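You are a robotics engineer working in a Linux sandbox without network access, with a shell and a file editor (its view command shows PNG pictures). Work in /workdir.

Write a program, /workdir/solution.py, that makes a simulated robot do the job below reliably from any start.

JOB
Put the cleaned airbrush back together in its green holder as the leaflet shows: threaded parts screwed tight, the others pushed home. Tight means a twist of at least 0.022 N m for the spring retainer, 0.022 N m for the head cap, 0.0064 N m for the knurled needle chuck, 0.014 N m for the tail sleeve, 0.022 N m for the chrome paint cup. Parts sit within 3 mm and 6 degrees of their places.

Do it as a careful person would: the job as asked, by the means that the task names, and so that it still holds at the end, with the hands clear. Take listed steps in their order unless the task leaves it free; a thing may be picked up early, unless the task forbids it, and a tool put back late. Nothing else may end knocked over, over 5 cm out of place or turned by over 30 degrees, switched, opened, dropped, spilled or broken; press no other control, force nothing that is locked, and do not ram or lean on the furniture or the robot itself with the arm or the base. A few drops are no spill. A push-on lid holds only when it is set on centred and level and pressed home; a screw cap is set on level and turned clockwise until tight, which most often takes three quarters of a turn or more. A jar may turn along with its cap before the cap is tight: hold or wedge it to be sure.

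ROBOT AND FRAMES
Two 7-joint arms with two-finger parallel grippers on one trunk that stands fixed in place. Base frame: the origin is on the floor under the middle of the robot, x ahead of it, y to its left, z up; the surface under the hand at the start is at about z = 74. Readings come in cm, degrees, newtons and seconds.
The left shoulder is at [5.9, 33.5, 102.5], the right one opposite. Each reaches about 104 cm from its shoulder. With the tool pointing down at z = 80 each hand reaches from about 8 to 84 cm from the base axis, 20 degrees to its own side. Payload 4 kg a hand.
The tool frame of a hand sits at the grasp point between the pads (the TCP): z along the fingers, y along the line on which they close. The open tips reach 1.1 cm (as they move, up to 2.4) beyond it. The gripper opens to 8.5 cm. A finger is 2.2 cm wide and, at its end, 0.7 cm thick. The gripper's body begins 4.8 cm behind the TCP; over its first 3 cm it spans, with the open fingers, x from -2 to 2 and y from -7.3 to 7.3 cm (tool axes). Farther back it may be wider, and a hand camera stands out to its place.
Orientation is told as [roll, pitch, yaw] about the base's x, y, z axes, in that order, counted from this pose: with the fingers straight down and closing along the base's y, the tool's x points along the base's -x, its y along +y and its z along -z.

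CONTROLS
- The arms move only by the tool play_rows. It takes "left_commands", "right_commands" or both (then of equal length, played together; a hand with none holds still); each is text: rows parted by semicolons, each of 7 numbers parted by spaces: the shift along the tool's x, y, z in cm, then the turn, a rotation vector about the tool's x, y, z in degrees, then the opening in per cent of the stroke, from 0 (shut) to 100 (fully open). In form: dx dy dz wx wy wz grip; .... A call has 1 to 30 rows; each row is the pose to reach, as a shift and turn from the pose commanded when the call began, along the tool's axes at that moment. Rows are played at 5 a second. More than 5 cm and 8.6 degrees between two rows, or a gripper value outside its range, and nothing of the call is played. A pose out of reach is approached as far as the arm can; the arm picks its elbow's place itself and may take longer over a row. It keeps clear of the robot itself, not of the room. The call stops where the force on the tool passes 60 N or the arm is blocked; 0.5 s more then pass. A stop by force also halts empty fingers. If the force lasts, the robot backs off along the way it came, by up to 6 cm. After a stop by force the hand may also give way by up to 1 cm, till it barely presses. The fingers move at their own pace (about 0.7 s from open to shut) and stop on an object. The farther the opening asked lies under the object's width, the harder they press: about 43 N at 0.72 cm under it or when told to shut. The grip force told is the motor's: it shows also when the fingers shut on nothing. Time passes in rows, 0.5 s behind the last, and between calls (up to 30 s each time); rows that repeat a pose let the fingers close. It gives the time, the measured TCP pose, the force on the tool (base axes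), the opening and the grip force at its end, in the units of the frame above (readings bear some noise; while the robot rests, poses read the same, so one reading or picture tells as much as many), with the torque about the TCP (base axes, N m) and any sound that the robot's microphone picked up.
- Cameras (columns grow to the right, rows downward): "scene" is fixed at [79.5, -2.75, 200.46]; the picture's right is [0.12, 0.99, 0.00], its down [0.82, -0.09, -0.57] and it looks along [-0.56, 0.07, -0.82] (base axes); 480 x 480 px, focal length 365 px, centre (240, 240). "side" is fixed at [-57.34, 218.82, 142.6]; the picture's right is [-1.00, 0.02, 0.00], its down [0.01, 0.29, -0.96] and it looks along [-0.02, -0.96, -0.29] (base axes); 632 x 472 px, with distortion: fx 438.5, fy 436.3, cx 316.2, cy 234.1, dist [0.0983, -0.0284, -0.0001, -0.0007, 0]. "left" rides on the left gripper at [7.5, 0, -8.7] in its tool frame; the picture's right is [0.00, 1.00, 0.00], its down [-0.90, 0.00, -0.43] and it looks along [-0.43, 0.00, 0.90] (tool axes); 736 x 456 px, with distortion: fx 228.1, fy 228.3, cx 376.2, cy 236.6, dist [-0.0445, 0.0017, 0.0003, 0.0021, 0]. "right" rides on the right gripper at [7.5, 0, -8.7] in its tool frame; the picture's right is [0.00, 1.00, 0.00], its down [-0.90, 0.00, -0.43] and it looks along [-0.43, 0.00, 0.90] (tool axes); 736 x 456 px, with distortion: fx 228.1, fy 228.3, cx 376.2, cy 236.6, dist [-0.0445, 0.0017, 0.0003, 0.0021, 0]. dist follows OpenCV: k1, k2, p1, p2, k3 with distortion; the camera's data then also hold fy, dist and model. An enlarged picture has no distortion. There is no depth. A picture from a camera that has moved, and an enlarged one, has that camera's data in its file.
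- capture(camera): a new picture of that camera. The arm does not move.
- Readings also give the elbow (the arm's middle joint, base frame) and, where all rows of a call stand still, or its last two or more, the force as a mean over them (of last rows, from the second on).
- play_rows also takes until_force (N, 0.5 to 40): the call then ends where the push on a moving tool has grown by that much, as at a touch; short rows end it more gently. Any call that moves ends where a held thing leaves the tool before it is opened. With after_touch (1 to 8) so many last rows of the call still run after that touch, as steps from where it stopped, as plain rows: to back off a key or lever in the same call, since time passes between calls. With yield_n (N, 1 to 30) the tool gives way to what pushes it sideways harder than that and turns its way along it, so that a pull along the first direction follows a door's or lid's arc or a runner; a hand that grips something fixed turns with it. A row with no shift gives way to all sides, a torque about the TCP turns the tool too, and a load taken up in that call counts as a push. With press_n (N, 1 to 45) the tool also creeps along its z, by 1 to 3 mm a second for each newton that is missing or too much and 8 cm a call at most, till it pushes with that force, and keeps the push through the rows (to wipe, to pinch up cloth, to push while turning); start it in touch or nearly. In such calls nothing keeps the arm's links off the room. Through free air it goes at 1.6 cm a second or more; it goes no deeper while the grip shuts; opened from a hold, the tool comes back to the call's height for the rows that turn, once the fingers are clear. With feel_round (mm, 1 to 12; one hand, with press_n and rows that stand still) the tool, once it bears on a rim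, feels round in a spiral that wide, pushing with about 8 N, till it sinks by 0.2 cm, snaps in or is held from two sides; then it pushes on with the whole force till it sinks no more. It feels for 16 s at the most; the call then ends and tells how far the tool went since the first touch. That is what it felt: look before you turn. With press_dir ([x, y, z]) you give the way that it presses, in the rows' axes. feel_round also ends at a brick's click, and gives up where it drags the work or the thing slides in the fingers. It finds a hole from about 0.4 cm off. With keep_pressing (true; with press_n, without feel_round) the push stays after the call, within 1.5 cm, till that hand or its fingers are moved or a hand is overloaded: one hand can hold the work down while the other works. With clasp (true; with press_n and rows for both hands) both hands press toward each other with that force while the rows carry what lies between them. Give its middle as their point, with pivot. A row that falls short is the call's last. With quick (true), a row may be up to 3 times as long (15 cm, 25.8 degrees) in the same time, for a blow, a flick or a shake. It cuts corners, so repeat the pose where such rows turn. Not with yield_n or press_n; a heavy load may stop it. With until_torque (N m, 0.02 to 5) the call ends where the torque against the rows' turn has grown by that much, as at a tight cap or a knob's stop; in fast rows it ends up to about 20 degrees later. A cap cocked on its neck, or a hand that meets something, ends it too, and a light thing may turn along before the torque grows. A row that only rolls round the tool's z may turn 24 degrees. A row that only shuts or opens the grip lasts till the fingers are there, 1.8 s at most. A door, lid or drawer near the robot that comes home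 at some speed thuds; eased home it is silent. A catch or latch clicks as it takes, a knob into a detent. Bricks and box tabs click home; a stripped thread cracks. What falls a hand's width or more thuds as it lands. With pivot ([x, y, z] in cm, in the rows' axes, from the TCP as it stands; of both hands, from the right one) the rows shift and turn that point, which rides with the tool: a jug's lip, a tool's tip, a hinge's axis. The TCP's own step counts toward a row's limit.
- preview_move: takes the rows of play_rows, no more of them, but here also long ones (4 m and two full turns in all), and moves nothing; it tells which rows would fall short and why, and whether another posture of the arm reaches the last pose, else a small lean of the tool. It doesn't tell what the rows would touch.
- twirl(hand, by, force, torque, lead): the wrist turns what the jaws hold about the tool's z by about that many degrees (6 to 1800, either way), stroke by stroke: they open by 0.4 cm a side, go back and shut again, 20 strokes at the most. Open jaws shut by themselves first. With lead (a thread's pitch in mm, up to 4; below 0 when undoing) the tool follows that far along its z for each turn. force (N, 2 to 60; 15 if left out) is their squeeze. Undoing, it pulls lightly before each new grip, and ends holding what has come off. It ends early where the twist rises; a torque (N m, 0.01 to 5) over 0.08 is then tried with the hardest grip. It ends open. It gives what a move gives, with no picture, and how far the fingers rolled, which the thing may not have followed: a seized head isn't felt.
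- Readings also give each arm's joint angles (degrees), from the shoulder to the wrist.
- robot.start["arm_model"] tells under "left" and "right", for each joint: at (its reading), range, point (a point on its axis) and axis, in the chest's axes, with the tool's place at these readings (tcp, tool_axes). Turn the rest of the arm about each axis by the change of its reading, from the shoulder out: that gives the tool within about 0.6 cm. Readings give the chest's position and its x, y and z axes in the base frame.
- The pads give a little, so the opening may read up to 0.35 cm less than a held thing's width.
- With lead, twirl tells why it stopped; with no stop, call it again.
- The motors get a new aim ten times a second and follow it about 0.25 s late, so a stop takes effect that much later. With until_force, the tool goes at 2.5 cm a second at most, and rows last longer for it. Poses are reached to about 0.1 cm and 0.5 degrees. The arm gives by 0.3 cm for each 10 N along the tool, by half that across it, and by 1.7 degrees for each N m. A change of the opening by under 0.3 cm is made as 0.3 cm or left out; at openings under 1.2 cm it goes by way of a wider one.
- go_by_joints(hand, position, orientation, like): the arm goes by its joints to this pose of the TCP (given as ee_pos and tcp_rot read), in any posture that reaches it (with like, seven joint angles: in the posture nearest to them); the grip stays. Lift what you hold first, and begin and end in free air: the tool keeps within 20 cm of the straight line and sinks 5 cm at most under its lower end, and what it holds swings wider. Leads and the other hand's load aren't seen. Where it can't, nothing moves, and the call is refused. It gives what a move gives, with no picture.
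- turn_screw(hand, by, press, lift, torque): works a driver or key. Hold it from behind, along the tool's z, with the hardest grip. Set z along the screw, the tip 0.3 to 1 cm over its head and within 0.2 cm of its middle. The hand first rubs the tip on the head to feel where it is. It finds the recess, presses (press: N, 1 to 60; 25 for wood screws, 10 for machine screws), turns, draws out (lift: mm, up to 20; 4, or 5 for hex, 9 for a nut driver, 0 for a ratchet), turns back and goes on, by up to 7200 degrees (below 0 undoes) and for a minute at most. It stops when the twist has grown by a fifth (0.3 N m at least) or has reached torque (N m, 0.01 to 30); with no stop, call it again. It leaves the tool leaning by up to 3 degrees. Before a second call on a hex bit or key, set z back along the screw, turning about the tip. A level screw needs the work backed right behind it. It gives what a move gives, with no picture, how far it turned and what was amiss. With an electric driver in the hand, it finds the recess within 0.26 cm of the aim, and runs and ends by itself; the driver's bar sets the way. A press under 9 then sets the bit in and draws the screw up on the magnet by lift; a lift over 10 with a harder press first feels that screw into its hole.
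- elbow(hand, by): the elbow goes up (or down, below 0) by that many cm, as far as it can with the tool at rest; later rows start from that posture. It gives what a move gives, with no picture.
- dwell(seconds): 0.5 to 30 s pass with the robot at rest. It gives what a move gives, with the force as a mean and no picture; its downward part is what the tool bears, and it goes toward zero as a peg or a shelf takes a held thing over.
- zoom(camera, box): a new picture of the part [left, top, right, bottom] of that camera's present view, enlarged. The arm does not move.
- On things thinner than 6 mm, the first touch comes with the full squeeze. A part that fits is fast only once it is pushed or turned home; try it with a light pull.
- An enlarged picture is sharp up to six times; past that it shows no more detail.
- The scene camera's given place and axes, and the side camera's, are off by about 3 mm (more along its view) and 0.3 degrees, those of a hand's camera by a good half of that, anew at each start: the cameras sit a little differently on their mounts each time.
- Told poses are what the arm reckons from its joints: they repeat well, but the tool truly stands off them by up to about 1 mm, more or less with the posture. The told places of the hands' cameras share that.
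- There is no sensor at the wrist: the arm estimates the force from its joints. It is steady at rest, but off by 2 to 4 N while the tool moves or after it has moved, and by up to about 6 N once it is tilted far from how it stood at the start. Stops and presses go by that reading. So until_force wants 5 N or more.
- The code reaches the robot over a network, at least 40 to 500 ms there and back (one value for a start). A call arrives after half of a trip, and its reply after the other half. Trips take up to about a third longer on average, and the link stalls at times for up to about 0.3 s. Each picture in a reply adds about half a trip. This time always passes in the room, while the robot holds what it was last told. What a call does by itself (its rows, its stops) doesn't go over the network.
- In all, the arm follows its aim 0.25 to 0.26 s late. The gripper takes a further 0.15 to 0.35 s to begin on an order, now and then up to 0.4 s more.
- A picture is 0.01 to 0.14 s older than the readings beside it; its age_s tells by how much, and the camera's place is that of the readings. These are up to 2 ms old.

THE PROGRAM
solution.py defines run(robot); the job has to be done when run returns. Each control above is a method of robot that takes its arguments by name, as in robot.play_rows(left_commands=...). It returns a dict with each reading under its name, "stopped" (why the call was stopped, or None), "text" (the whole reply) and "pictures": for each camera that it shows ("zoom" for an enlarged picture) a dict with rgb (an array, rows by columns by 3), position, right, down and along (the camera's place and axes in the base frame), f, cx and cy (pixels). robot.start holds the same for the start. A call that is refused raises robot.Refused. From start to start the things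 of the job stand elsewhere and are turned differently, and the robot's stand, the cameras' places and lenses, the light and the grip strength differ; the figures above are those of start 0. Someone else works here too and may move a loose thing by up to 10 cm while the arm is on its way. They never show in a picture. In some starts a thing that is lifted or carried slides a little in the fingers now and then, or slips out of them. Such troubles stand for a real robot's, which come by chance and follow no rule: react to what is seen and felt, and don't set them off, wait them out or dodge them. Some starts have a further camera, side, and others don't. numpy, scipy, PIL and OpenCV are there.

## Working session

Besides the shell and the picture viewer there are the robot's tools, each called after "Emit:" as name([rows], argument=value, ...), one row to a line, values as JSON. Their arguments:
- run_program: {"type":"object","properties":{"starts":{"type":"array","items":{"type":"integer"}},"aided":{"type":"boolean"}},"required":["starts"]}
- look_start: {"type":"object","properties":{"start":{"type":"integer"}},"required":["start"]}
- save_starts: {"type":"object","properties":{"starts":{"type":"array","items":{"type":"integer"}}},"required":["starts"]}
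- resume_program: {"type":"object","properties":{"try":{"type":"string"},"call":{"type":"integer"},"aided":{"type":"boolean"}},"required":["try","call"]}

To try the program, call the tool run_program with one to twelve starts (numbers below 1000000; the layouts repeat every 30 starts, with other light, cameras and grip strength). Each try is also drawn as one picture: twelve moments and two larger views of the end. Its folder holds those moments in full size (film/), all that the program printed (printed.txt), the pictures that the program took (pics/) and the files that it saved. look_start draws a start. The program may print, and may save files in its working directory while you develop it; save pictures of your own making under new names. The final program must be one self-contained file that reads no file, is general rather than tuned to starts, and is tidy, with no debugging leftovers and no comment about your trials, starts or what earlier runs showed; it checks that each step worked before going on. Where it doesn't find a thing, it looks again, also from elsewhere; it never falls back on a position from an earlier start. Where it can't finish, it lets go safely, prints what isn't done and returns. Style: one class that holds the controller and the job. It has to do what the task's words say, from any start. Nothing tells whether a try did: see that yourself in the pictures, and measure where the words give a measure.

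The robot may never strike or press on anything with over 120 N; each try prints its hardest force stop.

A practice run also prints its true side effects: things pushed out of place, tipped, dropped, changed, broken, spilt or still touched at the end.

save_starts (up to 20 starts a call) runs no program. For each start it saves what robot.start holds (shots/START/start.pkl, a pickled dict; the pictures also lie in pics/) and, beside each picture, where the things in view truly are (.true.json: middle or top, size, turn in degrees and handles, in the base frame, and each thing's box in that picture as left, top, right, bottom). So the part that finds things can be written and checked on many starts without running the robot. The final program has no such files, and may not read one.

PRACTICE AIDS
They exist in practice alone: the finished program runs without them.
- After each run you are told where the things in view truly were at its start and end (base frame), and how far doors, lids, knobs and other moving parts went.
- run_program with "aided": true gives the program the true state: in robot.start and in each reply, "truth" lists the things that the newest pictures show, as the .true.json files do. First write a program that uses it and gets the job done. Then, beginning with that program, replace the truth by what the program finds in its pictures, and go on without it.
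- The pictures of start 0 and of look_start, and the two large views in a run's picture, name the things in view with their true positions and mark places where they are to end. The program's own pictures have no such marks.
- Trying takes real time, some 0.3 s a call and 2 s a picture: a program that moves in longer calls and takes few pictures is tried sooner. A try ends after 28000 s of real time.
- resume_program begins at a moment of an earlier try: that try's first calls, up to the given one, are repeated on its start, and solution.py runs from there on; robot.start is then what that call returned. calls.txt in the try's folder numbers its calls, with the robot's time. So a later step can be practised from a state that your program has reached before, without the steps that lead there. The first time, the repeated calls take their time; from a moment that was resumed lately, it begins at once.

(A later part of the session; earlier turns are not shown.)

View /workdir/v/a.png

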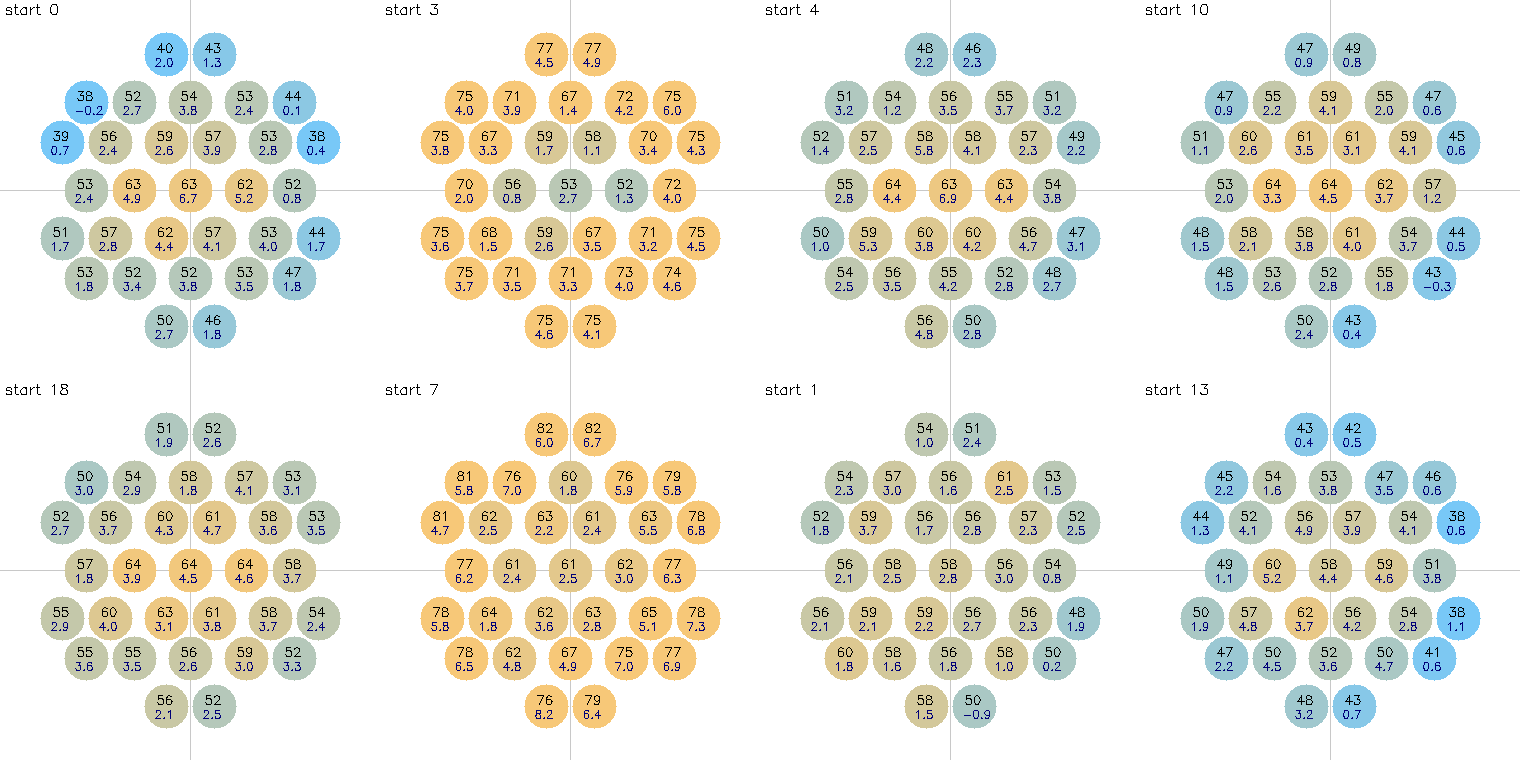

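```bash
cd /workdir; wc -l src/*.py; cat src/00_head.py src/10_motion.py
```

```text
   95 src/00_head.py
   79 src/05_shapes.py
  143 src/07_things.py
  307 src/10_motion.py
  160 src/20_vision.py
  234 src/30_survey.py
  300 src/40_handling.py
  125 src/50_holder.py
  242 src/60_parts.py
   71 src/70_job.py
 1756 total
"""Puts the airbrush back together in its holder, in the order of the leaflet.

Lengths are in cm, angles in degrees and forces in N; places are in the base
frame unless a name or comment says otherwise.
"""
import warnings

import cv2
import numpy as np
from scipy import ndimage, optimize, spatial
from scipy.spatial.transform import Rotation

X, Y, Z = np.eye(3)
HANDS = ("left", "right")
OTHER = {"left": "right", "right": "left"}
SIDE = {"left": 1, "right": -1}
TOOL_DOWN = np.diag([-1.0, 1.0, -1.0])
STROKE = 8.5
ATTEMPTS = 9
ELBOW_ROOM = 56
MAST_AT = -4
CAMERA_AT = np.array([7.5, 0.0, -8.7])
CAMERA_AXES = np.array([[0.0, 1.0, 0.0], [-0.9026, 0.0, -0.4305], [-0.4305, 0.0, 0.9026]]).T

TABLE_TOP = 74.0
BOARD_TOP = 74.9
CLEAR_HEIGHT = 87.0
UPRIGHT = np.eye(3)


class Trouble(Exception):
    """A step did not work out."""


class Missed(Trouble):
    """The fingers have shut on nothing."""


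def unit(v):
    v = np.asarray(v, float)
    return v / np.linalg.norm(v)


def turn(axis, degrees):
    return Rotation.from_rotvec(unit(axis) * degrees, degrees=True).as_matrix()


def frame(z, x):
    """The axes whose z is the one given and whose x lies nearest to the one given."""
    z = unit(z)
    x = unit(np.asarray(x, float) - z * np.dot(x, z))
    return np.stack([x, np.cross(z, x), z], axis=1)


def angle_between(a, b):
    return float(np.degrees(np.arccos(np.clip(unit(a) @ unit(b), -1, 1))))


def heading(way):
    return float(np.degrees(np.arctan2(way[1], way[0])) % 360)


def across(way, length=1.0):
    """Two ways square to this one."""
    return frame(way, X if abs(unit(way)[0]) < 0.9 else Y).T[:2] * length


def spun(rotation):
    return Rotation.from_rotvec(rotation, degrees=True).as_matrix()


def lattice(ways, counts):
    """Even steps along each of the ways, that many to either side."""
    spans = [np.linspace(-1, 1, 2 * int(count) + 1) for count in counts]
    return np.stack(np.meshgrid(*spans), axis=-1).reshape(-1, len(ways)) @ ways if spans else np.zeros((1, 3))


def joined(outer, inner):
    """A pose (a place and axes) given within another one, in the wider frame."""
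    return outer[0] + outer[1] @ inner[0], outer[1] @ inner[1]


def undone(pose):
    return -pose[1].T @ pose[0], pose[1].T


def within(outer, pose):
    """A pose as it stands within another one."""
    return joined(undone(outer), pose)


def tip_reach(width):
    """How far the finger tips stand beyond the TCP at this opening."""
    return np.sqrt(5.7 ** 2 - (width / 2 - 0.535) ** 2) - 3.28


class AirbrushJob:
    """The two arms, their cameras and the steps of the job."""

    def __init__(self, robot):
        self.robot = robot
        self.now = robot.start
        self.aim = {h: self.pose(h) for h in HANDS}
        self.opening = {h: min(STROKE, self.width(h)) for h in HANDS}
        self.mount = {h: np.zeros(6) for h in HANDS}
        self.lens = {h: robot.start["pictures"][h] for h in HANDS}
        self.arm = {h: self.arm_sizes(h) for h in HANDS}
        self.snapped = False
        self.board = None
        self.table_edge = None
        self.loose = {}
        self.refuted = []
        self.holding = {h: None for h in HANDS}
        self.steadying = None
        self.barrel = None
        self.short = {}
        self.done = []

    # ------------------------------------------------------------------ readings

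    def call(self, control, **arguments):
        reply = getattr(self.robot, control)(**arguments)
        if "left_ee_pos" in reply:
            self.now = reply
        self.snapped |= any(line.startswith("heard") and ("snap" in line or "click" in line) for line in reply["text"].splitlines())
        return reply

    def pose(self, hand):
        rotation = Rotation.from_euler("xyz", self.now[hand + "_tcp_rot"], degrees=True)
        return np.array(self.now[hand + "_ee_pos"], float), rotation.as_matrix() @ TOOL_DOWN

    def width(self, hand):
        return self.now[hand + "_width"]

    def force(self, hand):
        return np.array(self.now.get(hand + "_mean force", self.now[hand + "_wrist_force"]), float)

    def held(self, hand):
        return self.holding[hand] and self.holding[hand][0]

    def hand_with(self, name):
        return next((hand for hand in HANDS if self.held(hand) == name), None)

    def held_pose(self, hand):
        return joined(self.pose(hand), self.holding[hand][1])

    def check_hold(self, hand):
        name = self.held(hand)
        if name and self.width(hand) < 0.5 * self.holding[hand][2]:
            self.holding[hand] = None
            self.loose.pop(name, None)
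            raise Trouble(f"the {name} has left the fingers")

    # ------------------------------------------------------------------ postures

    def arm_sizes(self, hand):
        model = self.robot.start["arm_model"][hand]
        points = np.array(model["point"]) + self.robot.start["chest position"]
        tcp = np.array(model["tcp"]) + self.robot.start["chest position"]
        lengths = np.linalg.norm([points[3] - points[1], points[5] - points[3], tcp - points[5]], axis=1)
        tool = self.link_axes(hand, model["at"])[-1].T @ np.array(model["tool_axes"]).T
        return dict(shoulder=points[1], lengths=lengths, range=np.array(model["range"]), tool=np.round(tool))

    @staticmethod
    def link_axes(hand, joints):
        """The axes of the upper arm, the forearm and the hand."""
        q = np.array(joints, float) * [-SIDE[hand], 1, SIDE[hand], 1, SIDE[hand], 1, SIDE[hand]]
        upper = Rotation.from_euler("ZYZ", q[:3], degrees=True).as_matrix()
        fore = upper @ turn(Y, q[3])
        return upper, fore, fore @ Rotation.from_euler("ZYZ", q[4:], degrees=True).as_matrix()

    def arm_points(self, hand, joints):
        """Elbow, wrist and TCP, and the tool's axes."""
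        arm, links = self.arm[hand], self.link_axes(hand, joints)
        steps = [axes[:, 2] * length for axes, length in zip(links, arm["lengths"])]
        return arm["shoulder"] + np.cumsum(steps, axis=0), links[-1] @ arm["tool"]

    def postures(self, hand, place, axes):
        """Joint angles that reach a pose with the elbow high and the wrist bent back, each with a cost.

        With the wrist bent back, a level hand has its camera on top in the middle of the last joint's range.
        """
        arm, side = self.arm[hand], SIDE[hand]
        upper, fore, tool = arm["lengths"]
        line = place - axes[:, 2] * tool - arm["shoulder"]
        span = np.linalg.norm(line)
        cosine = (span ** 2 - upper ** 2 - fore ** 2) / (2 * upper * fore)
        if abs(cosine) > 0.97:
            return []
        along = (span ** 2 + upper ** 2 - fore ** 2) / (2 * span)
        high = frame(line, Z)[:, 0] * np.sqrt(upper ** 2 - along ** 2)
        middle = self.board[0][1] if self.board else 0
        found = []
        for swivel in range(-60, 61, 5):
            elbow = unit(line) * along + turn(line, swivel) @ high
            x, y, z = arm["shoulder"] + elbow
            to_mast = np.hypot(x - MAST_AT, max(0, side * y))
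            if z < 100 or side * (y - middle) > ELBOW_ROOM or to_mast < 13:
                continue
            first = frame(elbow, line - elbow)
            second = first @ turn(Y, np.degrees(np.arccos(cosine)))
            wrist = self.zyz(second.T @ axes @ arm["tool"].T) * [1, -1, 1] + [180, 0, 180]
            q = np.r_[self.zyz(first), np.degrees(np.arccos(cosine)), wrist]
            q = (q * [-side, 1, side, 1, side, 1, side] + 180) % 360 - 180
            margin = np.minimum(q - arm["range"][:, 0], arm["range"][:, 1] - q)
            if margin.min() > 1 and q[4] > 0:
                cost = (swivel / 40) ** 2 + np.sum(np.maximum(0, 1 - margin / 35) ** 2) * 4 + max(0, 1 + q[5] / 25) * 2
                found.append((cost + max(0, 20 - to_mast) / 3, q))
        return found

    @staticmethod
    def zyz(m):
        return np.degrees([np.arctan2(m[1, 2], m[0, 2]), np.arccos(np.clip(m[2, 2], -1, 1)), np.arctan2(m[2, 1], -m[2, 0])])

    def joints(self, hand):
        return np.array(self.now[hand + "_joint angles"], float)

    def best_posture(self, hand, place, axes, roll=0):
        """The cheapest posture, with room to roll the tool that far either way."""
        options = [(cost + np.abs(q - self.joints(hand)).max() / 300, tuple(q))
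                   for cost, q in self.postures(hand, place, axes) if abs(q[6]) + roll < 172]
        return min(options) if options else (np.inf, None)

    # -------------------------------------------------------------------- moving

    def play(self, hand, poses, opening=None, **options):
        """Plays poses given in the base frame. Tells whether a touch or twist ended them."""
        if opening is not None:
            self.opening[hand] = float(np.clip(opening, 0, STROKE))
        for first in range(0, len(poses), 30):
            (place, axes), batch = self.aim[hand], poses[first:first + 30]
            rows = [[*(axes.T @ (p - place)), *Rotation.from_matrix(axes.T @ r).as_rotvec(degrees=True),
                     self.opening[hand] / STROKE * 100] for p, r in batch]
            text = ";".join(" ".join(f"{value:.4f}" for value in row) for row in rows)
            reply = self.call("play_rows", **{hand + "_commands": text}, **options)
            short = f"{hand} hand out of reach" in reply["text"]
            if short or reply["stopped"] or "press_n" in options:
                self.aim[hand] = self.pose(hand)
            else:
                self.aim[hand] = batch[-1]
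            self.check_hold(hand)
            if short:
                raise Trouble(f"the {hand} hand can't reach its aim")
            if reply["stopped"]:
                if "as was asked" not in reply["stopped"]:
                    raise Trouble(reply["stopped"])
                return True
        return False

    def move(self, hand, place=None, axes=None, opening=None, step=3.0, swing=8.0, rest=0, **options):
        """A straight move with at most step and swing a row, then rows at rest. Faster turns would walk the elbow outward."""
        start, start_axes = self.aim[hand]
        place = start if place is None else np.array(place, float)
        axes = start_axes if axes is None else axes
        rotation = Rotation.from_matrix(start_axes.T @ axes).as_rotvec(degrees=True)
        count = int(np.ceil(max(np.linalg.norm(place - start) / step, np.linalg.norm(rotation) / swing, 1e-6)))
        shares = list(np.arange(1, count + 1) / count) + [1.0] * rest
        poses = [(start + (place - start) * s, start_axes @ Rotation.from_rotvec(rotation * s, degrees=True).as_matrix())
                 for s in shares]
        return self.play(hand, poses, opening, **options)

    def settle(self, hand, place, axes=None, within=0.05, step=1.0):
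        """Goes to a pose in free air and trims the aim till the readings agree with it."""
        place = np.array(place, float)
        axes = self.aim[hand][1] if axes is None else axes
        self.move(hand, place, axes, step=step, rest=2)
        for _ in range(5):
            at, at_axes = self.pose(hand)
            slant = Rotation.from_matrix(axes @ at_axes.T)
            if np.linalg.norm(place - at) <= within and np.degrees(slant.magnitude()) < 0.35:
                break
            aim, aim_axes = self.aim[hand]
            self.move(hand, aim + 0.7 * (place - at), Rotation.from_rotvec(slant.as_rotvec() * 0.7).as_matrix() @ aim_axes, rest=2)

    def hop(self, hand, posture, pose=None):
        """One move by the joints into a posture. Tells whether the robot found a way."""
        points, axes = self.arm_points(hand, posture)
        place, axes = pose or (points[2], axes)
        with warnings.catch_warnings():
            warnings.simplefilter("ignore")
            angles = Rotation.from_matrix(axes @ TOOL_DOWN).as_euler("xyz", degrees=True)
        try:
            reply = self.call("go_by_joints", hand=hand, position=place.tolist(), orientation=angles.tolist(),
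                              like=[float(q) for q in posture])
        except self.robot.Refused:
            return False
        self.aim[hand] = self.pose(hand) if reply["stopped"] else (place, axes)
        self.check_hold(hand)
        if reply["stopped"]:
            raise Trouble(reply["stopped"])
        return True

    def travel(self, hand, place, axes, roll=0, splits=2):
        """Goes through free air by the joints, by way of the middle where the tool would sag or stray."""
        place = np.array(place, float)
        posture = self.best_posture(hand, place, axes, roll)[1]
        if posture is None:
            raise Trouble(f"no posture of the {hand} arm reaches {np.round(place)}")
        (start, start_axes), here = self.pose(hand), self.joints(hand)
        shares = np.linspace(0, 1, 9)[:, None]
        path = np.array([self.arm_points(hand, q)[0][2] for q in here + (posture - here) * shares])
        stray = path - start - (place - start) * shares
        halfway = (start + place) / 2, self.arm_points(hand, (here + posture) / 2)[1]
        splits *= self.best_posture(hand, *halfway)[1] is not None
        if not splits or (np.linalg.norm(stray, axis=1).max() < 12 and stray[:, 2].min() > -3):
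            if self.hop(hand, posture, (place, axes)):
                return
        if splits:
            self.travel(hand, *halfway, splits=splits - 1)
            self.travel(hand, place, axes, roll, splits - 1)
        else:
            self.move(hand, place, axes)

    def bend_wrists_back(self):
        """Parts the hands, straightens each wrist high above the table and bends it the other way."""
        places = {hand: np.array([36.0, 26.0 * SIDE[hand], 104.0]) for hand in HANDS}
        backs = {hand: np.array(self.best_posture(hand, places[hand], TOOL_DOWN)[1]) for hand in HANDS}
        ahead = {}
        for hand in sorted(HANDS, key=lambda hand: -SIDE[hand] * self.pose(hand)[0][1]):
            if self.joints(hand)[5] > 0:
                ahead[hand] = backs[hand] * [1, 1, 1, 1, 1, -1, 1] - [0, 0, 0, 0, 180, 0, 180]
                ahead[hand][6] = np.clip((ahead[hand][6] + 180) % 360 - 180, -165, 165)
                self.hop(hand, ahead[hand])
        for hand in HANDS:
            if hand in ahead:
                self.hop(hand, np.r_[ahead[hand][:5], 25, ahead[hand][6]])
                self.hop(hand, np.r_[backs[hand][:5], -25, backs[hand][6]])
            if not self.hop(hand, backs[hand], (places[hand], TOOL_DOWN)):
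                raise Trouble(f"the {hand} wrist can't be bent back")

    def clear_height(self, hand, axes):
        """The TCP's height for travelling: the higher, the more the tool points down."""
        return CLEAR_HEIGHT - axes[2, 2] * (12 if self.held(hand) == "needle" else 7)

    def in_reach(self, hand, place, axes):
        """This place, or one a little further out where the arm can't fold far enough."""
        options = [place + ahead * X for ahead in (0, 1, 2, 3, 4)]
        return next((option for option in options if self.best_posture(hand, option - 0.5 * X, axes)[1]), place)

    def over(self, hand, place, axes):
        return self.in_reach(hand, np.r_[place[:2], max(place[2], self.clear_height(hand, axes))], axes)

    def rise(self, hand):
        place, axes = self.aim[hand]
        if place[2] < self.clear_height(hand, axes) - 0.5:
            self.move(hand, self.over(hand, place, axes), step=2.0)

    def reach(self, hand, place, axes, roll=0):
        """Goes up, over everything, and down to a pose."""
        self.rise(hand)
        above = self.over(hand, place, axes)
        self.travel(hand, above, axes, roll)
        if np.any(above != place):
            self.move(hand, place, axes, step=2.0)

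    def shift(self, hand, by, **options):
        return self.move(hand, self.aim[hand][0] + by, **options)

    def set_opening(self, hand, opening):
        self.move(hand, opening=opening)

    # ------------------------------------------------------------------- cameras

    def mounted(self, hand, place, axes, mount=None):
        """A hand camera's told place and axes, corrected for how it sits on its mount."""
        mount = self.mount[hand] if mount is None else mount
        return place + axes @ mount[:3], axes @ Rotation.from_rotvec(mount[3:], degrees=True).as_matrix()

    def as_view(self, hand, picture):
        told = np.array(picture["position"], float), frame(picture["along"], picture["right"])
        place, axes = self.mounted(hand, *told)
        hiding = [piece for h in HANDS for piece in placed(fingers(self.width(h)), *self.pose(h))]
        return dict(rgb=picture["rgb"], place=place, axes=axes, told=told, dist=picture.get("dist"),
                    hand=hand, hiding=hiding, tools={h: self.pose(h) for h in HANDS}, edges={},
                    focal=np.array([picture["f"], picture.get("fy", picture["f"])]),
                    centre=np.array([picture["cx"], picture["cy"]]))

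    @staticmethod
    def project(view, points):
        local = (np.asarray(points, float) - view["place"]) @ view["axes"]
        flat = local[..., :2] / np.maximum(local[..., 2:], 1e-3)
        if view["dist"] is not None:
            k1, k2, p1, p2, k3 = view["dist"]
            x, y = flat[..., 0], flat[..., 1]
            r2 = x * x + y * y
            radial = 1 + r2 * (k1 + r2 * (k2 + r2 * k3))
            flat = np.stack([x * radial + 2 * p1 * x * y + p2 * (r2 + 2 * x * x),
                             y * radial + p1 * (r2 + 2 * y * y) + 2 * p2 * x * y], axis=-1)
        return flat * view["focal"] + view["centre"]

    def look(self, hand, point=None, times=6.0):
        """A picture of a hand's camera: the whole, or enlarged around a point."""
        if point is None:
            return self.as_view(hand, self.call("capture", camera=hand)["pictures"][hand])
        place, axes = self.pose(hand)
        lens = dict(self.lens[hand], position=place + axes @ CAMERA_AT,
                    right=axes @ CAMERA_AXES[:, 0], along=axes @ CAMERA_AXES[:, 2])
        size = np.array(lens["rgb"].shape[1::-1])
        half = size / times / 2
        middle = np.clip(self.project(self.as_view(hand, lens), point), half, size - half)
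        box = [int(round(value)) for value in (*(middle - half), *(middle + half))]
        return self.as_view(hand, self.call("zoom", camera=hand, box=box)["pictures"]["zoom"])
```

```bash
cd /workdir; cat src/40_handling.py
```

```text
    # ------------------------------------------------------------------ handling
    # A grip is a pose of the tool together with the width that the fingers meet there.

    def obstacles(self, hand, without):
        other = OTHER[hand]
        near = self.steadying == other or self.held(other) == without
        hand_there = placed(fingers(self.width(other)) + HAND_BODY, *self.pose(other)) if near else []
        return skin(self.scenery(without) + hand_there, 0.4)

    def room(self, obstacles, place, axes, opening):
        """How far a hand at this pose stays from things, from what they stand on and from the leaflet."""
        local = (obstacles - place) @ axes
        gaps = [np.linalg.norm(np.maximum(np.abs(local - piece["at"]) - piece["half"], 0), axis=1).min()
                for piece in fingers(opening) + HAND_BODY]
        corners = place + BODY_CORNERS @ axes.T
        u, _, height = self.board_place(corners).T
        return min(*gaps, (corners[:, 2] - self.ground(corners)).min(), (LEAFLET_FOOT + LEAFLET_LEAN * height - u).min())

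    @staticmethod
    def opening_for(width):
        return min(STROKE, max(1.5, width + 1.1))

    def best_grip(self, hands, name, grips, then=lambda hand, place, axes: 0):
        """The hand and the grip with the most room and the easiest postures; then gives the cost of what follows."""
        options = []
        for hand in hands:
            obstacles = self.obstacles(hand, name)
            for grip in grips:
                place, axes, width = grip
                room = min(self.room(obstacles, place - axes[:, 2] * back, axes, self.opening_for(width)) for back in (0, 2, 4))
                if room > 0.15:
                    cost = self.best_posture(hand, place, axes)[0] + self.best_posture(hand, place + 12 * Z, axes)[0]
                    cost += 6 * max(0, 1.2 - room) + (1 + axes[2, 2]) * 10
                    if cost < np.inf:
                        options.append((cost + then(hand, place, axes), hand, grip))
        cost, hand, grip = min(options, key=lambda option: option[0], default=(np.inf, None, None))
        return (hand, grip) if cost < np.inf else (None, None)

    def stands_up(self, name):
        return angle_between(self.loose[name][1][:, 2], Z) < 45

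    def grips_from_behind(self, name, height):
        at, axes = self.loose[name]
        back, width = axes[:, 2], girth(name, height + 0.15, height + 5)
        return [(at + back * (height + tip_reach(width)), turn(back, spin) @ frame(-back, -X), width) for spin in range(0, 360, 15)]

    def grips_across(self, name, reach):
        """Grips from above on a part that lies, with the pads reaching that far from its leading end."""
        at, axes = self.loose[name]
        back, width = axes[:, 2], girth(name, reach - 2.2, reach)
        end = at + back * reach
        if back[2] < -0.85:
            return [(end - back * tip_reach(width), turn(back, spin) @ frame(back, -X), width) for spin in range(0, 360, 15)]
        side, grips = unit(np.cross(Z, back)), []
        for lean in (0, -15, 15, -30, 30):
            z = turn(side, lean) @ -Z
            x = frame(z, back)[:, 0]
            tip = end - 1.1 * x + 0.9 * z
            corners = tip + lattice(np.array([1.1 * x, (self.opening_for(width) / 2 + 0.7) * side]), (1, 1))
            tip += z * max(0, (self.ground(corners) - 0.15 + min(0.2, width / 5) - corners[:, 2]).max()) / z[2]
            if abs(z @ back) < 0.65 and (tip - end + 0.3 * back) @ z > min(0.35, 0.45 * width):
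                grips += [(tip - z * tip_reach(width), frame(z, sign * x), width) for sign in (1, -1)]
        return grips

    def look_round(self, hand, point, swing=38, times=6):
        """Two pictures of a point, with the hand rolled to either side."""
        axes, views = self.aim[hand][1], []
        rolled = SIDE[hand] * self.joints(hand)[6]
        middle = np.clip(rolled, swing - 160, 160 - swing) - rolled
        for roll in (middle - swing, middle + swing):
            self.move(hand, axes=axes @ turn(Z, roll), rest=2)
            views.append(self.look(hand, point, times))
        self.move(hand, axes=axes)
        return views

    def locate(self, name, views, near=None, closely=False):
        """Renews a thing's pose from close views (the needle's near a point); it counts as lost if they don't show it."""
        at, axes = self.loose[name]
        views = self.among(views, at, self.scenery(name))
        if name in ("holder", "barrel"):
            shifts, turns = [X, Y, 0.35 * Z], [4 * Z]
        elif self.on_stand(name):
            shifts, turns = [0.8 * X, 0.8 * Y, 0.35 * Z], []
        else:
            shifts, turns = [0.8 * X, 0.8 * Y, 0.6 * Z], across(axes[:, 2], 14)
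            views = self.without_borders(views)
        tool = views[0]["tools"][views[0]["hand"]][1]
        if closely:
            shifts, turns = 0.3 * tool.T[:2], []
        if name == "needle":
            views = [dict(view, near=(near, 3.0)) for view in views]
            shifts, turns = (shifts[1:] if closely else across(axes[:, 2], 0.8)), np.array(turns) / 5
        at, axes, score = self.fit(views, self.model(name), at, axes, shifts, turns)
        if score < CLEAR[name] * (0.7 if closely else 1):
            self.give_up_place(name, f"the {name} is not where it was")
        if name in PARTS and angle_between(axes[:, 2], Z) < 5:
            at, axes = at + (axes[:, 2] - Z) * length_of(name) / 2, UPRIGHT
        self.loose[name] = at, axes

    def close_in(self, hand, name, grip, grips):
        """Looks at a thing from two sides, puts the open fingers round it and looks again. Gives the grip's width."""
        place, axes, width = grip
        tips = place + axes[:, 2] * tip_reach(width)
        outside = skin(placed(self.model(name), *self.loose[name]))
        hover = place - axes[:, 2] * (((tips - outside) @ axes[:, 2]).max() + 2.0)
        self.reach(hand, hover - axes[:, 2] * 5 * (axes[2, 2] > -0.5), axes)
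        self.move(hand, hover, opening=self.opening_for(width), step=1.5)
        middle = tips if name == "needle" else (outside.min(axis=0) + outside.max(axis=0)) / 2
        times = 6 if name in PARTS else 3
        self.locate(name, self.look_round(hand, middle, times=times), tips)

        def renewed():
            return min(grips(), key=lambda option: np.linalg.norm(option[1] - axes), default=grip)

        place, axes, width = renewed()
        self.move(hand, place + axes[:, 2] * ((hover - place) @ axes[:, 2]), axes, rest=1)
        if self.move(hand, place, step=0.5, until_force=12):
            del self.loose[name]
            raise Trouble(f"the fingers meet something at the {name}")
        self.settle(hand, place, within=0.1)
        self.locate(name, [self.look(hand, middle, times)], tips, closely=True)
        place, axes, width = renewed()
        self.settle(hand, place, axes)
        if width < 0.5 and axes[2, 2] < -0.8 and not self.stands_up(name) and not self.hand_with(name):
            self.shift(hand, -0.5 * Z, step=0.04, until_force=5)
            self.shift(hand, 0.05 * Z, rest=1)
        return width

    def squeeze(self, hand, name, width):
        self.move(hand, opening=0, rest=2)
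        found = self.width(hand)
        if not 0.8 * width - 0.03 < found < width + 0.15:
            self.set_opening(hand, self.opening_for(width))
            raise (Trouble if found > 0.05 else Missed)(f"the fingers meet {found:.2f} cm on the {name}, not {width:.2f}")

    def grasp(self, hand, name, grip, grips):
        self.release_barrel(hand)
        self.squeeze(hand, name, self.close_in(hand, name, grip, grips))
        at, axes = within(self.pose(hand), self.loose.pop(name))
        self.holding[hand] = name, (at * [1, name == "barrel", 1], axes), self.width(hand)

    def lift(self, hand, height, step=0.3):
        self.shift(hand, height * Z, step=step, rest=1)

    def make_way(self, hand, point):
        """Takes the other hand out of the way of this one."""
        other = OTHER[hand]
        if self.steadying != other or np.linalg.norm((self.aim[other][0] - point)[:2]) < 22:
            self.step_aside(other)

    def let_go(self, hand, back):
        """Opens the fingers and draws the hand back along itself."""
        self.set_opening(hand, self.opening_for(self.width(hand)))
        self.holding[hand] = None
        self.shift(hand, -back * self.aim[hand][1][:, 2], step=0.8)

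    def swing_to(self, hand, place, degrees=0.0):
        """Carries a thing level to a place, turning it about the upright by that much."""
        start, axes = self.aim[hand]
        count = int(max(np.linalg.norm(place - start) / 1.2, abs(degrees) / 6)) + 1
        shares = np.arange(1, count + 1) / count
        self.play(hand, [(start + (place - start) * share, turn(Z, degrees * share) @ axes) for share in shares])

    def moved_to(self, name, pose, spot, degrees=0.0):
        """A thing's pose once it is turned that far about the upright and rests with its middle at a spot of the board."""
        axes = turn(Z, degrees) @ pose[1]
        points = skin(MODELS[name]) @ axes.T
        middle = (points.min(axis=0) + points.max(axis=0)) / 2
        return self.on_board(*spot) - [*middle[:2], points[:, 2].min()], axes

    def free_spots(self, name, spots):
        others = self.board_place(skin(self.scenery(name)))[:, :2]
        return [spot for spot in spots if np.linalg.norm(others - spot, axis=1).min() > 4.5]

    def carry(self, name, grips, spots, degrees=lambda axes: 0.0):
        """Moves a thing to the first of these spots that one hand reaches; degrees gives its turn from its axes."""
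        for spot in spots:
            def then(hand, place, axes):
                pose = self.loose[name]
                end = joined(self.moved_to(name, pose, spot, degrees(pose[1])), within(pose, (place, axes)))
                return self.best_posture(hand, *end)[0] + abs(heading(end[1][:, 0]) - heading(axes[:, 0])) / 60

            hand, grip = self.best_grip([hand for hand in HANDS if not self.held(hand)], name, grips(), then)
            if hand:
                break
        else:
            self.give_up_place(name, f"no hand can move the {name}")
        self.step_aside(OTHER[hand])
        self.grasp(hand, name, grip, grips)
        self.put_down(hand, spot, degrees(self.held_pose(hand)[1]))

    def put_down(self, hand, spot, degrees=0.0):
        """Takes what a hand holds across the board and then along it, just clear of things, and sets it down."""
        name, (start, axes), pose = self.held(hand), self.aim[hand], self.held_pose(hand)
        goal = self.moved_to(name, pose, spot, degrees)
        end, end_axes = joined(goal, undone(self.holding[hand][1]))
        turning = heading(end_axes[:, 0]) - heading(axes[:, 0]) if degrees else 0
        corner = self.on_board(self.board_place(end)[0], self.board_place(start)[1])[:2]
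        path = np.r_[np.linspace(start[:2], corner, 20), np.linspace(corner, end[:2], 20)]
        others = skin(self.scenery(name))
        near = spatial.distance.cdist(others[:, :2], path).min(axis=1) < np.where(name == "holder", 4.3, 5.5)
        near |= np.linalg.norm(others[:, :2] - corner, axis=1) < 7.2
        height = max(start[2], end[2] + others[near, 2].max(initial=BOARD_TOP) - BOARD_TOP + 1.0)
        self.lift(hand, height - start[2])
        self.swing_to(hand, np.r_[corner, height])
        self.swing_to(hand, np.r_[corner, height], turning)
        self.swing_to(hand, np.r_[end[:2], height])
        self.move(hand, end + 0.6 * Z, step=0.6, rest=1)
        self.move(hand, end - 0.3 * Z, step=0.1, until_force=7)
        self.loose[name] = np.r_[self.held_pose(hand)[0][:2], goal[0][2]], goal[1]
        self.let_go(hand, 7 if name == "holder" else 4)

    def put_elsewhere(self, name, spots):
        def grips():
            if self.stands_up(name):
                return self.grips_from_behind(name, GRIPS[name][0])
            return self.grips_across(name, 3.6 if name == "cup" else GRIPS[name][1])

        self.carry(name, grips, self.free_spots(name, spots))

    @staticmethod
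    def passing_height(name, held, width):
        """How near to a part's leading end other fingers come while these hold it by its front."""
        pad = lattice(np.array([1.1 * X, 2 * Z]), (11, 20)) + (tip_reach(width) - 2) * Z
        local = (pad - held[0]) @ held[1]
        covered = local[np.hypot(local[:, 0], local[:, 1]) < 1.15, 2].max()
        return max(FIRST_NEEDLE_GRIP if name == "needle" else GRIPS[name][0], covered + 0.1)

    def passing(self, giver, name, held, width):
        """The best way to hold a part out for the other hand: its cost and the giver's pose."""
        taker, options = OTHER[giver], []
        back, height = SIDE[taker] * Y, self.passing_height(name, held, width)
        obstacles, level = skin(self.scenery(name), 0.4), frame(-back, Z)
        for u, above in ((-2, 15), (4, 15), (-2, 20)):
            at = self.on_board(u, 0, above)
            take = at + back * (height + 2.4)
            for roll in range(0, 360, 30):
                give = joined((at, turn(back, roll) @ frame(back, Z)), undone(held))
                if give[1][2, 2] > 0.1 or (cost := self.best_posture(giver, *give)[0]) == np.inf:
                    continue
                body = skin(placed(HAND_BODY, *give), 0.4)
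                rooms = [self.room(body, take + back * step, level @ turn(Z, swing), 3) for step, swing in ((0, 0), (2.5, -40), (2.5, 40))]
                if min(*rooms, self.room(obstacles, *give, 3)) > 1.0:
                    options.append((cost + self.best_posture(taker, take, level, 40)[0] + above / 4 + 10 * height, give))
        return min(options, key=lambda option: option[0], default=(np.inf, None))

    def hand_over(self, giver):
        """Holds a part out by its front, and the other hand takes it from behind."""
        taker, name = OTHER[giver], self.held(giver)
        cost, give = self.passing(giver, *self.holding[giver])
        if cost == np.inf:
            raise Trouble(f"the hands can't pass the {name}")
        self.step_aside(taker)
        self.reach(giver, *give)
        self.loose[name] = self.held_pose(giver)
        height = self.passing_height(*self.holding[giver])

        def grips():
            place, axes, width = self.grips_from_behind(name, height)[0]
            return [(place, frame(axes[:, 2], Z), width)]

        self.grasp(taker, name, grips()[0], grips)
        self.let_go(giver, 4)
        self.shift(taker, 4 * SIDE[taker] * Y, step=1.0)
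        self.step_aside(giver)

    def pick_up(self, name, hands):
        """Lifts a part: from behind with one of these hands if it stands, else by its front with the other one."""
        if self.stands_up(name):
            pickers = hands

            def grips():
                return self.grips_from_behind(name, FIRST_NEEDLE_GRIP if name == "needle" else GRIPS[name][0])
        else:
            pickers = [OTHER[hand] for hand in hands]

            def grips():
                return self.grips_across(name, GRIPS[name][1])

        def then(hand, place, axes):
            held = within((place, axes), self.loose[name])
            return 0 if abs(held[1][2, 2]) > 0.9 else self.passing(hand, name, held, grips()[0][2])[0]

        hand, grip = self.best_grip(pickers, name, grips(), then)
        if not hand:
            self.put_elsewhere(name, SPARE_PLACES)
            raise Trouble(f"the {name} had to be moved first")
        self.make_way(hand, grip[0])
        self.grasp(hand, name, grip, grips)
        self.lift(hand, 5.5 if name == "needle" else 2.0, 0.25)
        return hand

    def take(self, name, hands):
        """Gets a part into one of these hands, held from behind. Gives that hand."""
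        hand = self.hand_with(name) or self.pick_up(name, hands)
        if self.holding[hand][1][1][2, 2] < -0.8:
            return hand
        self.hand_over(hand)
        return OTHER[hand]
```

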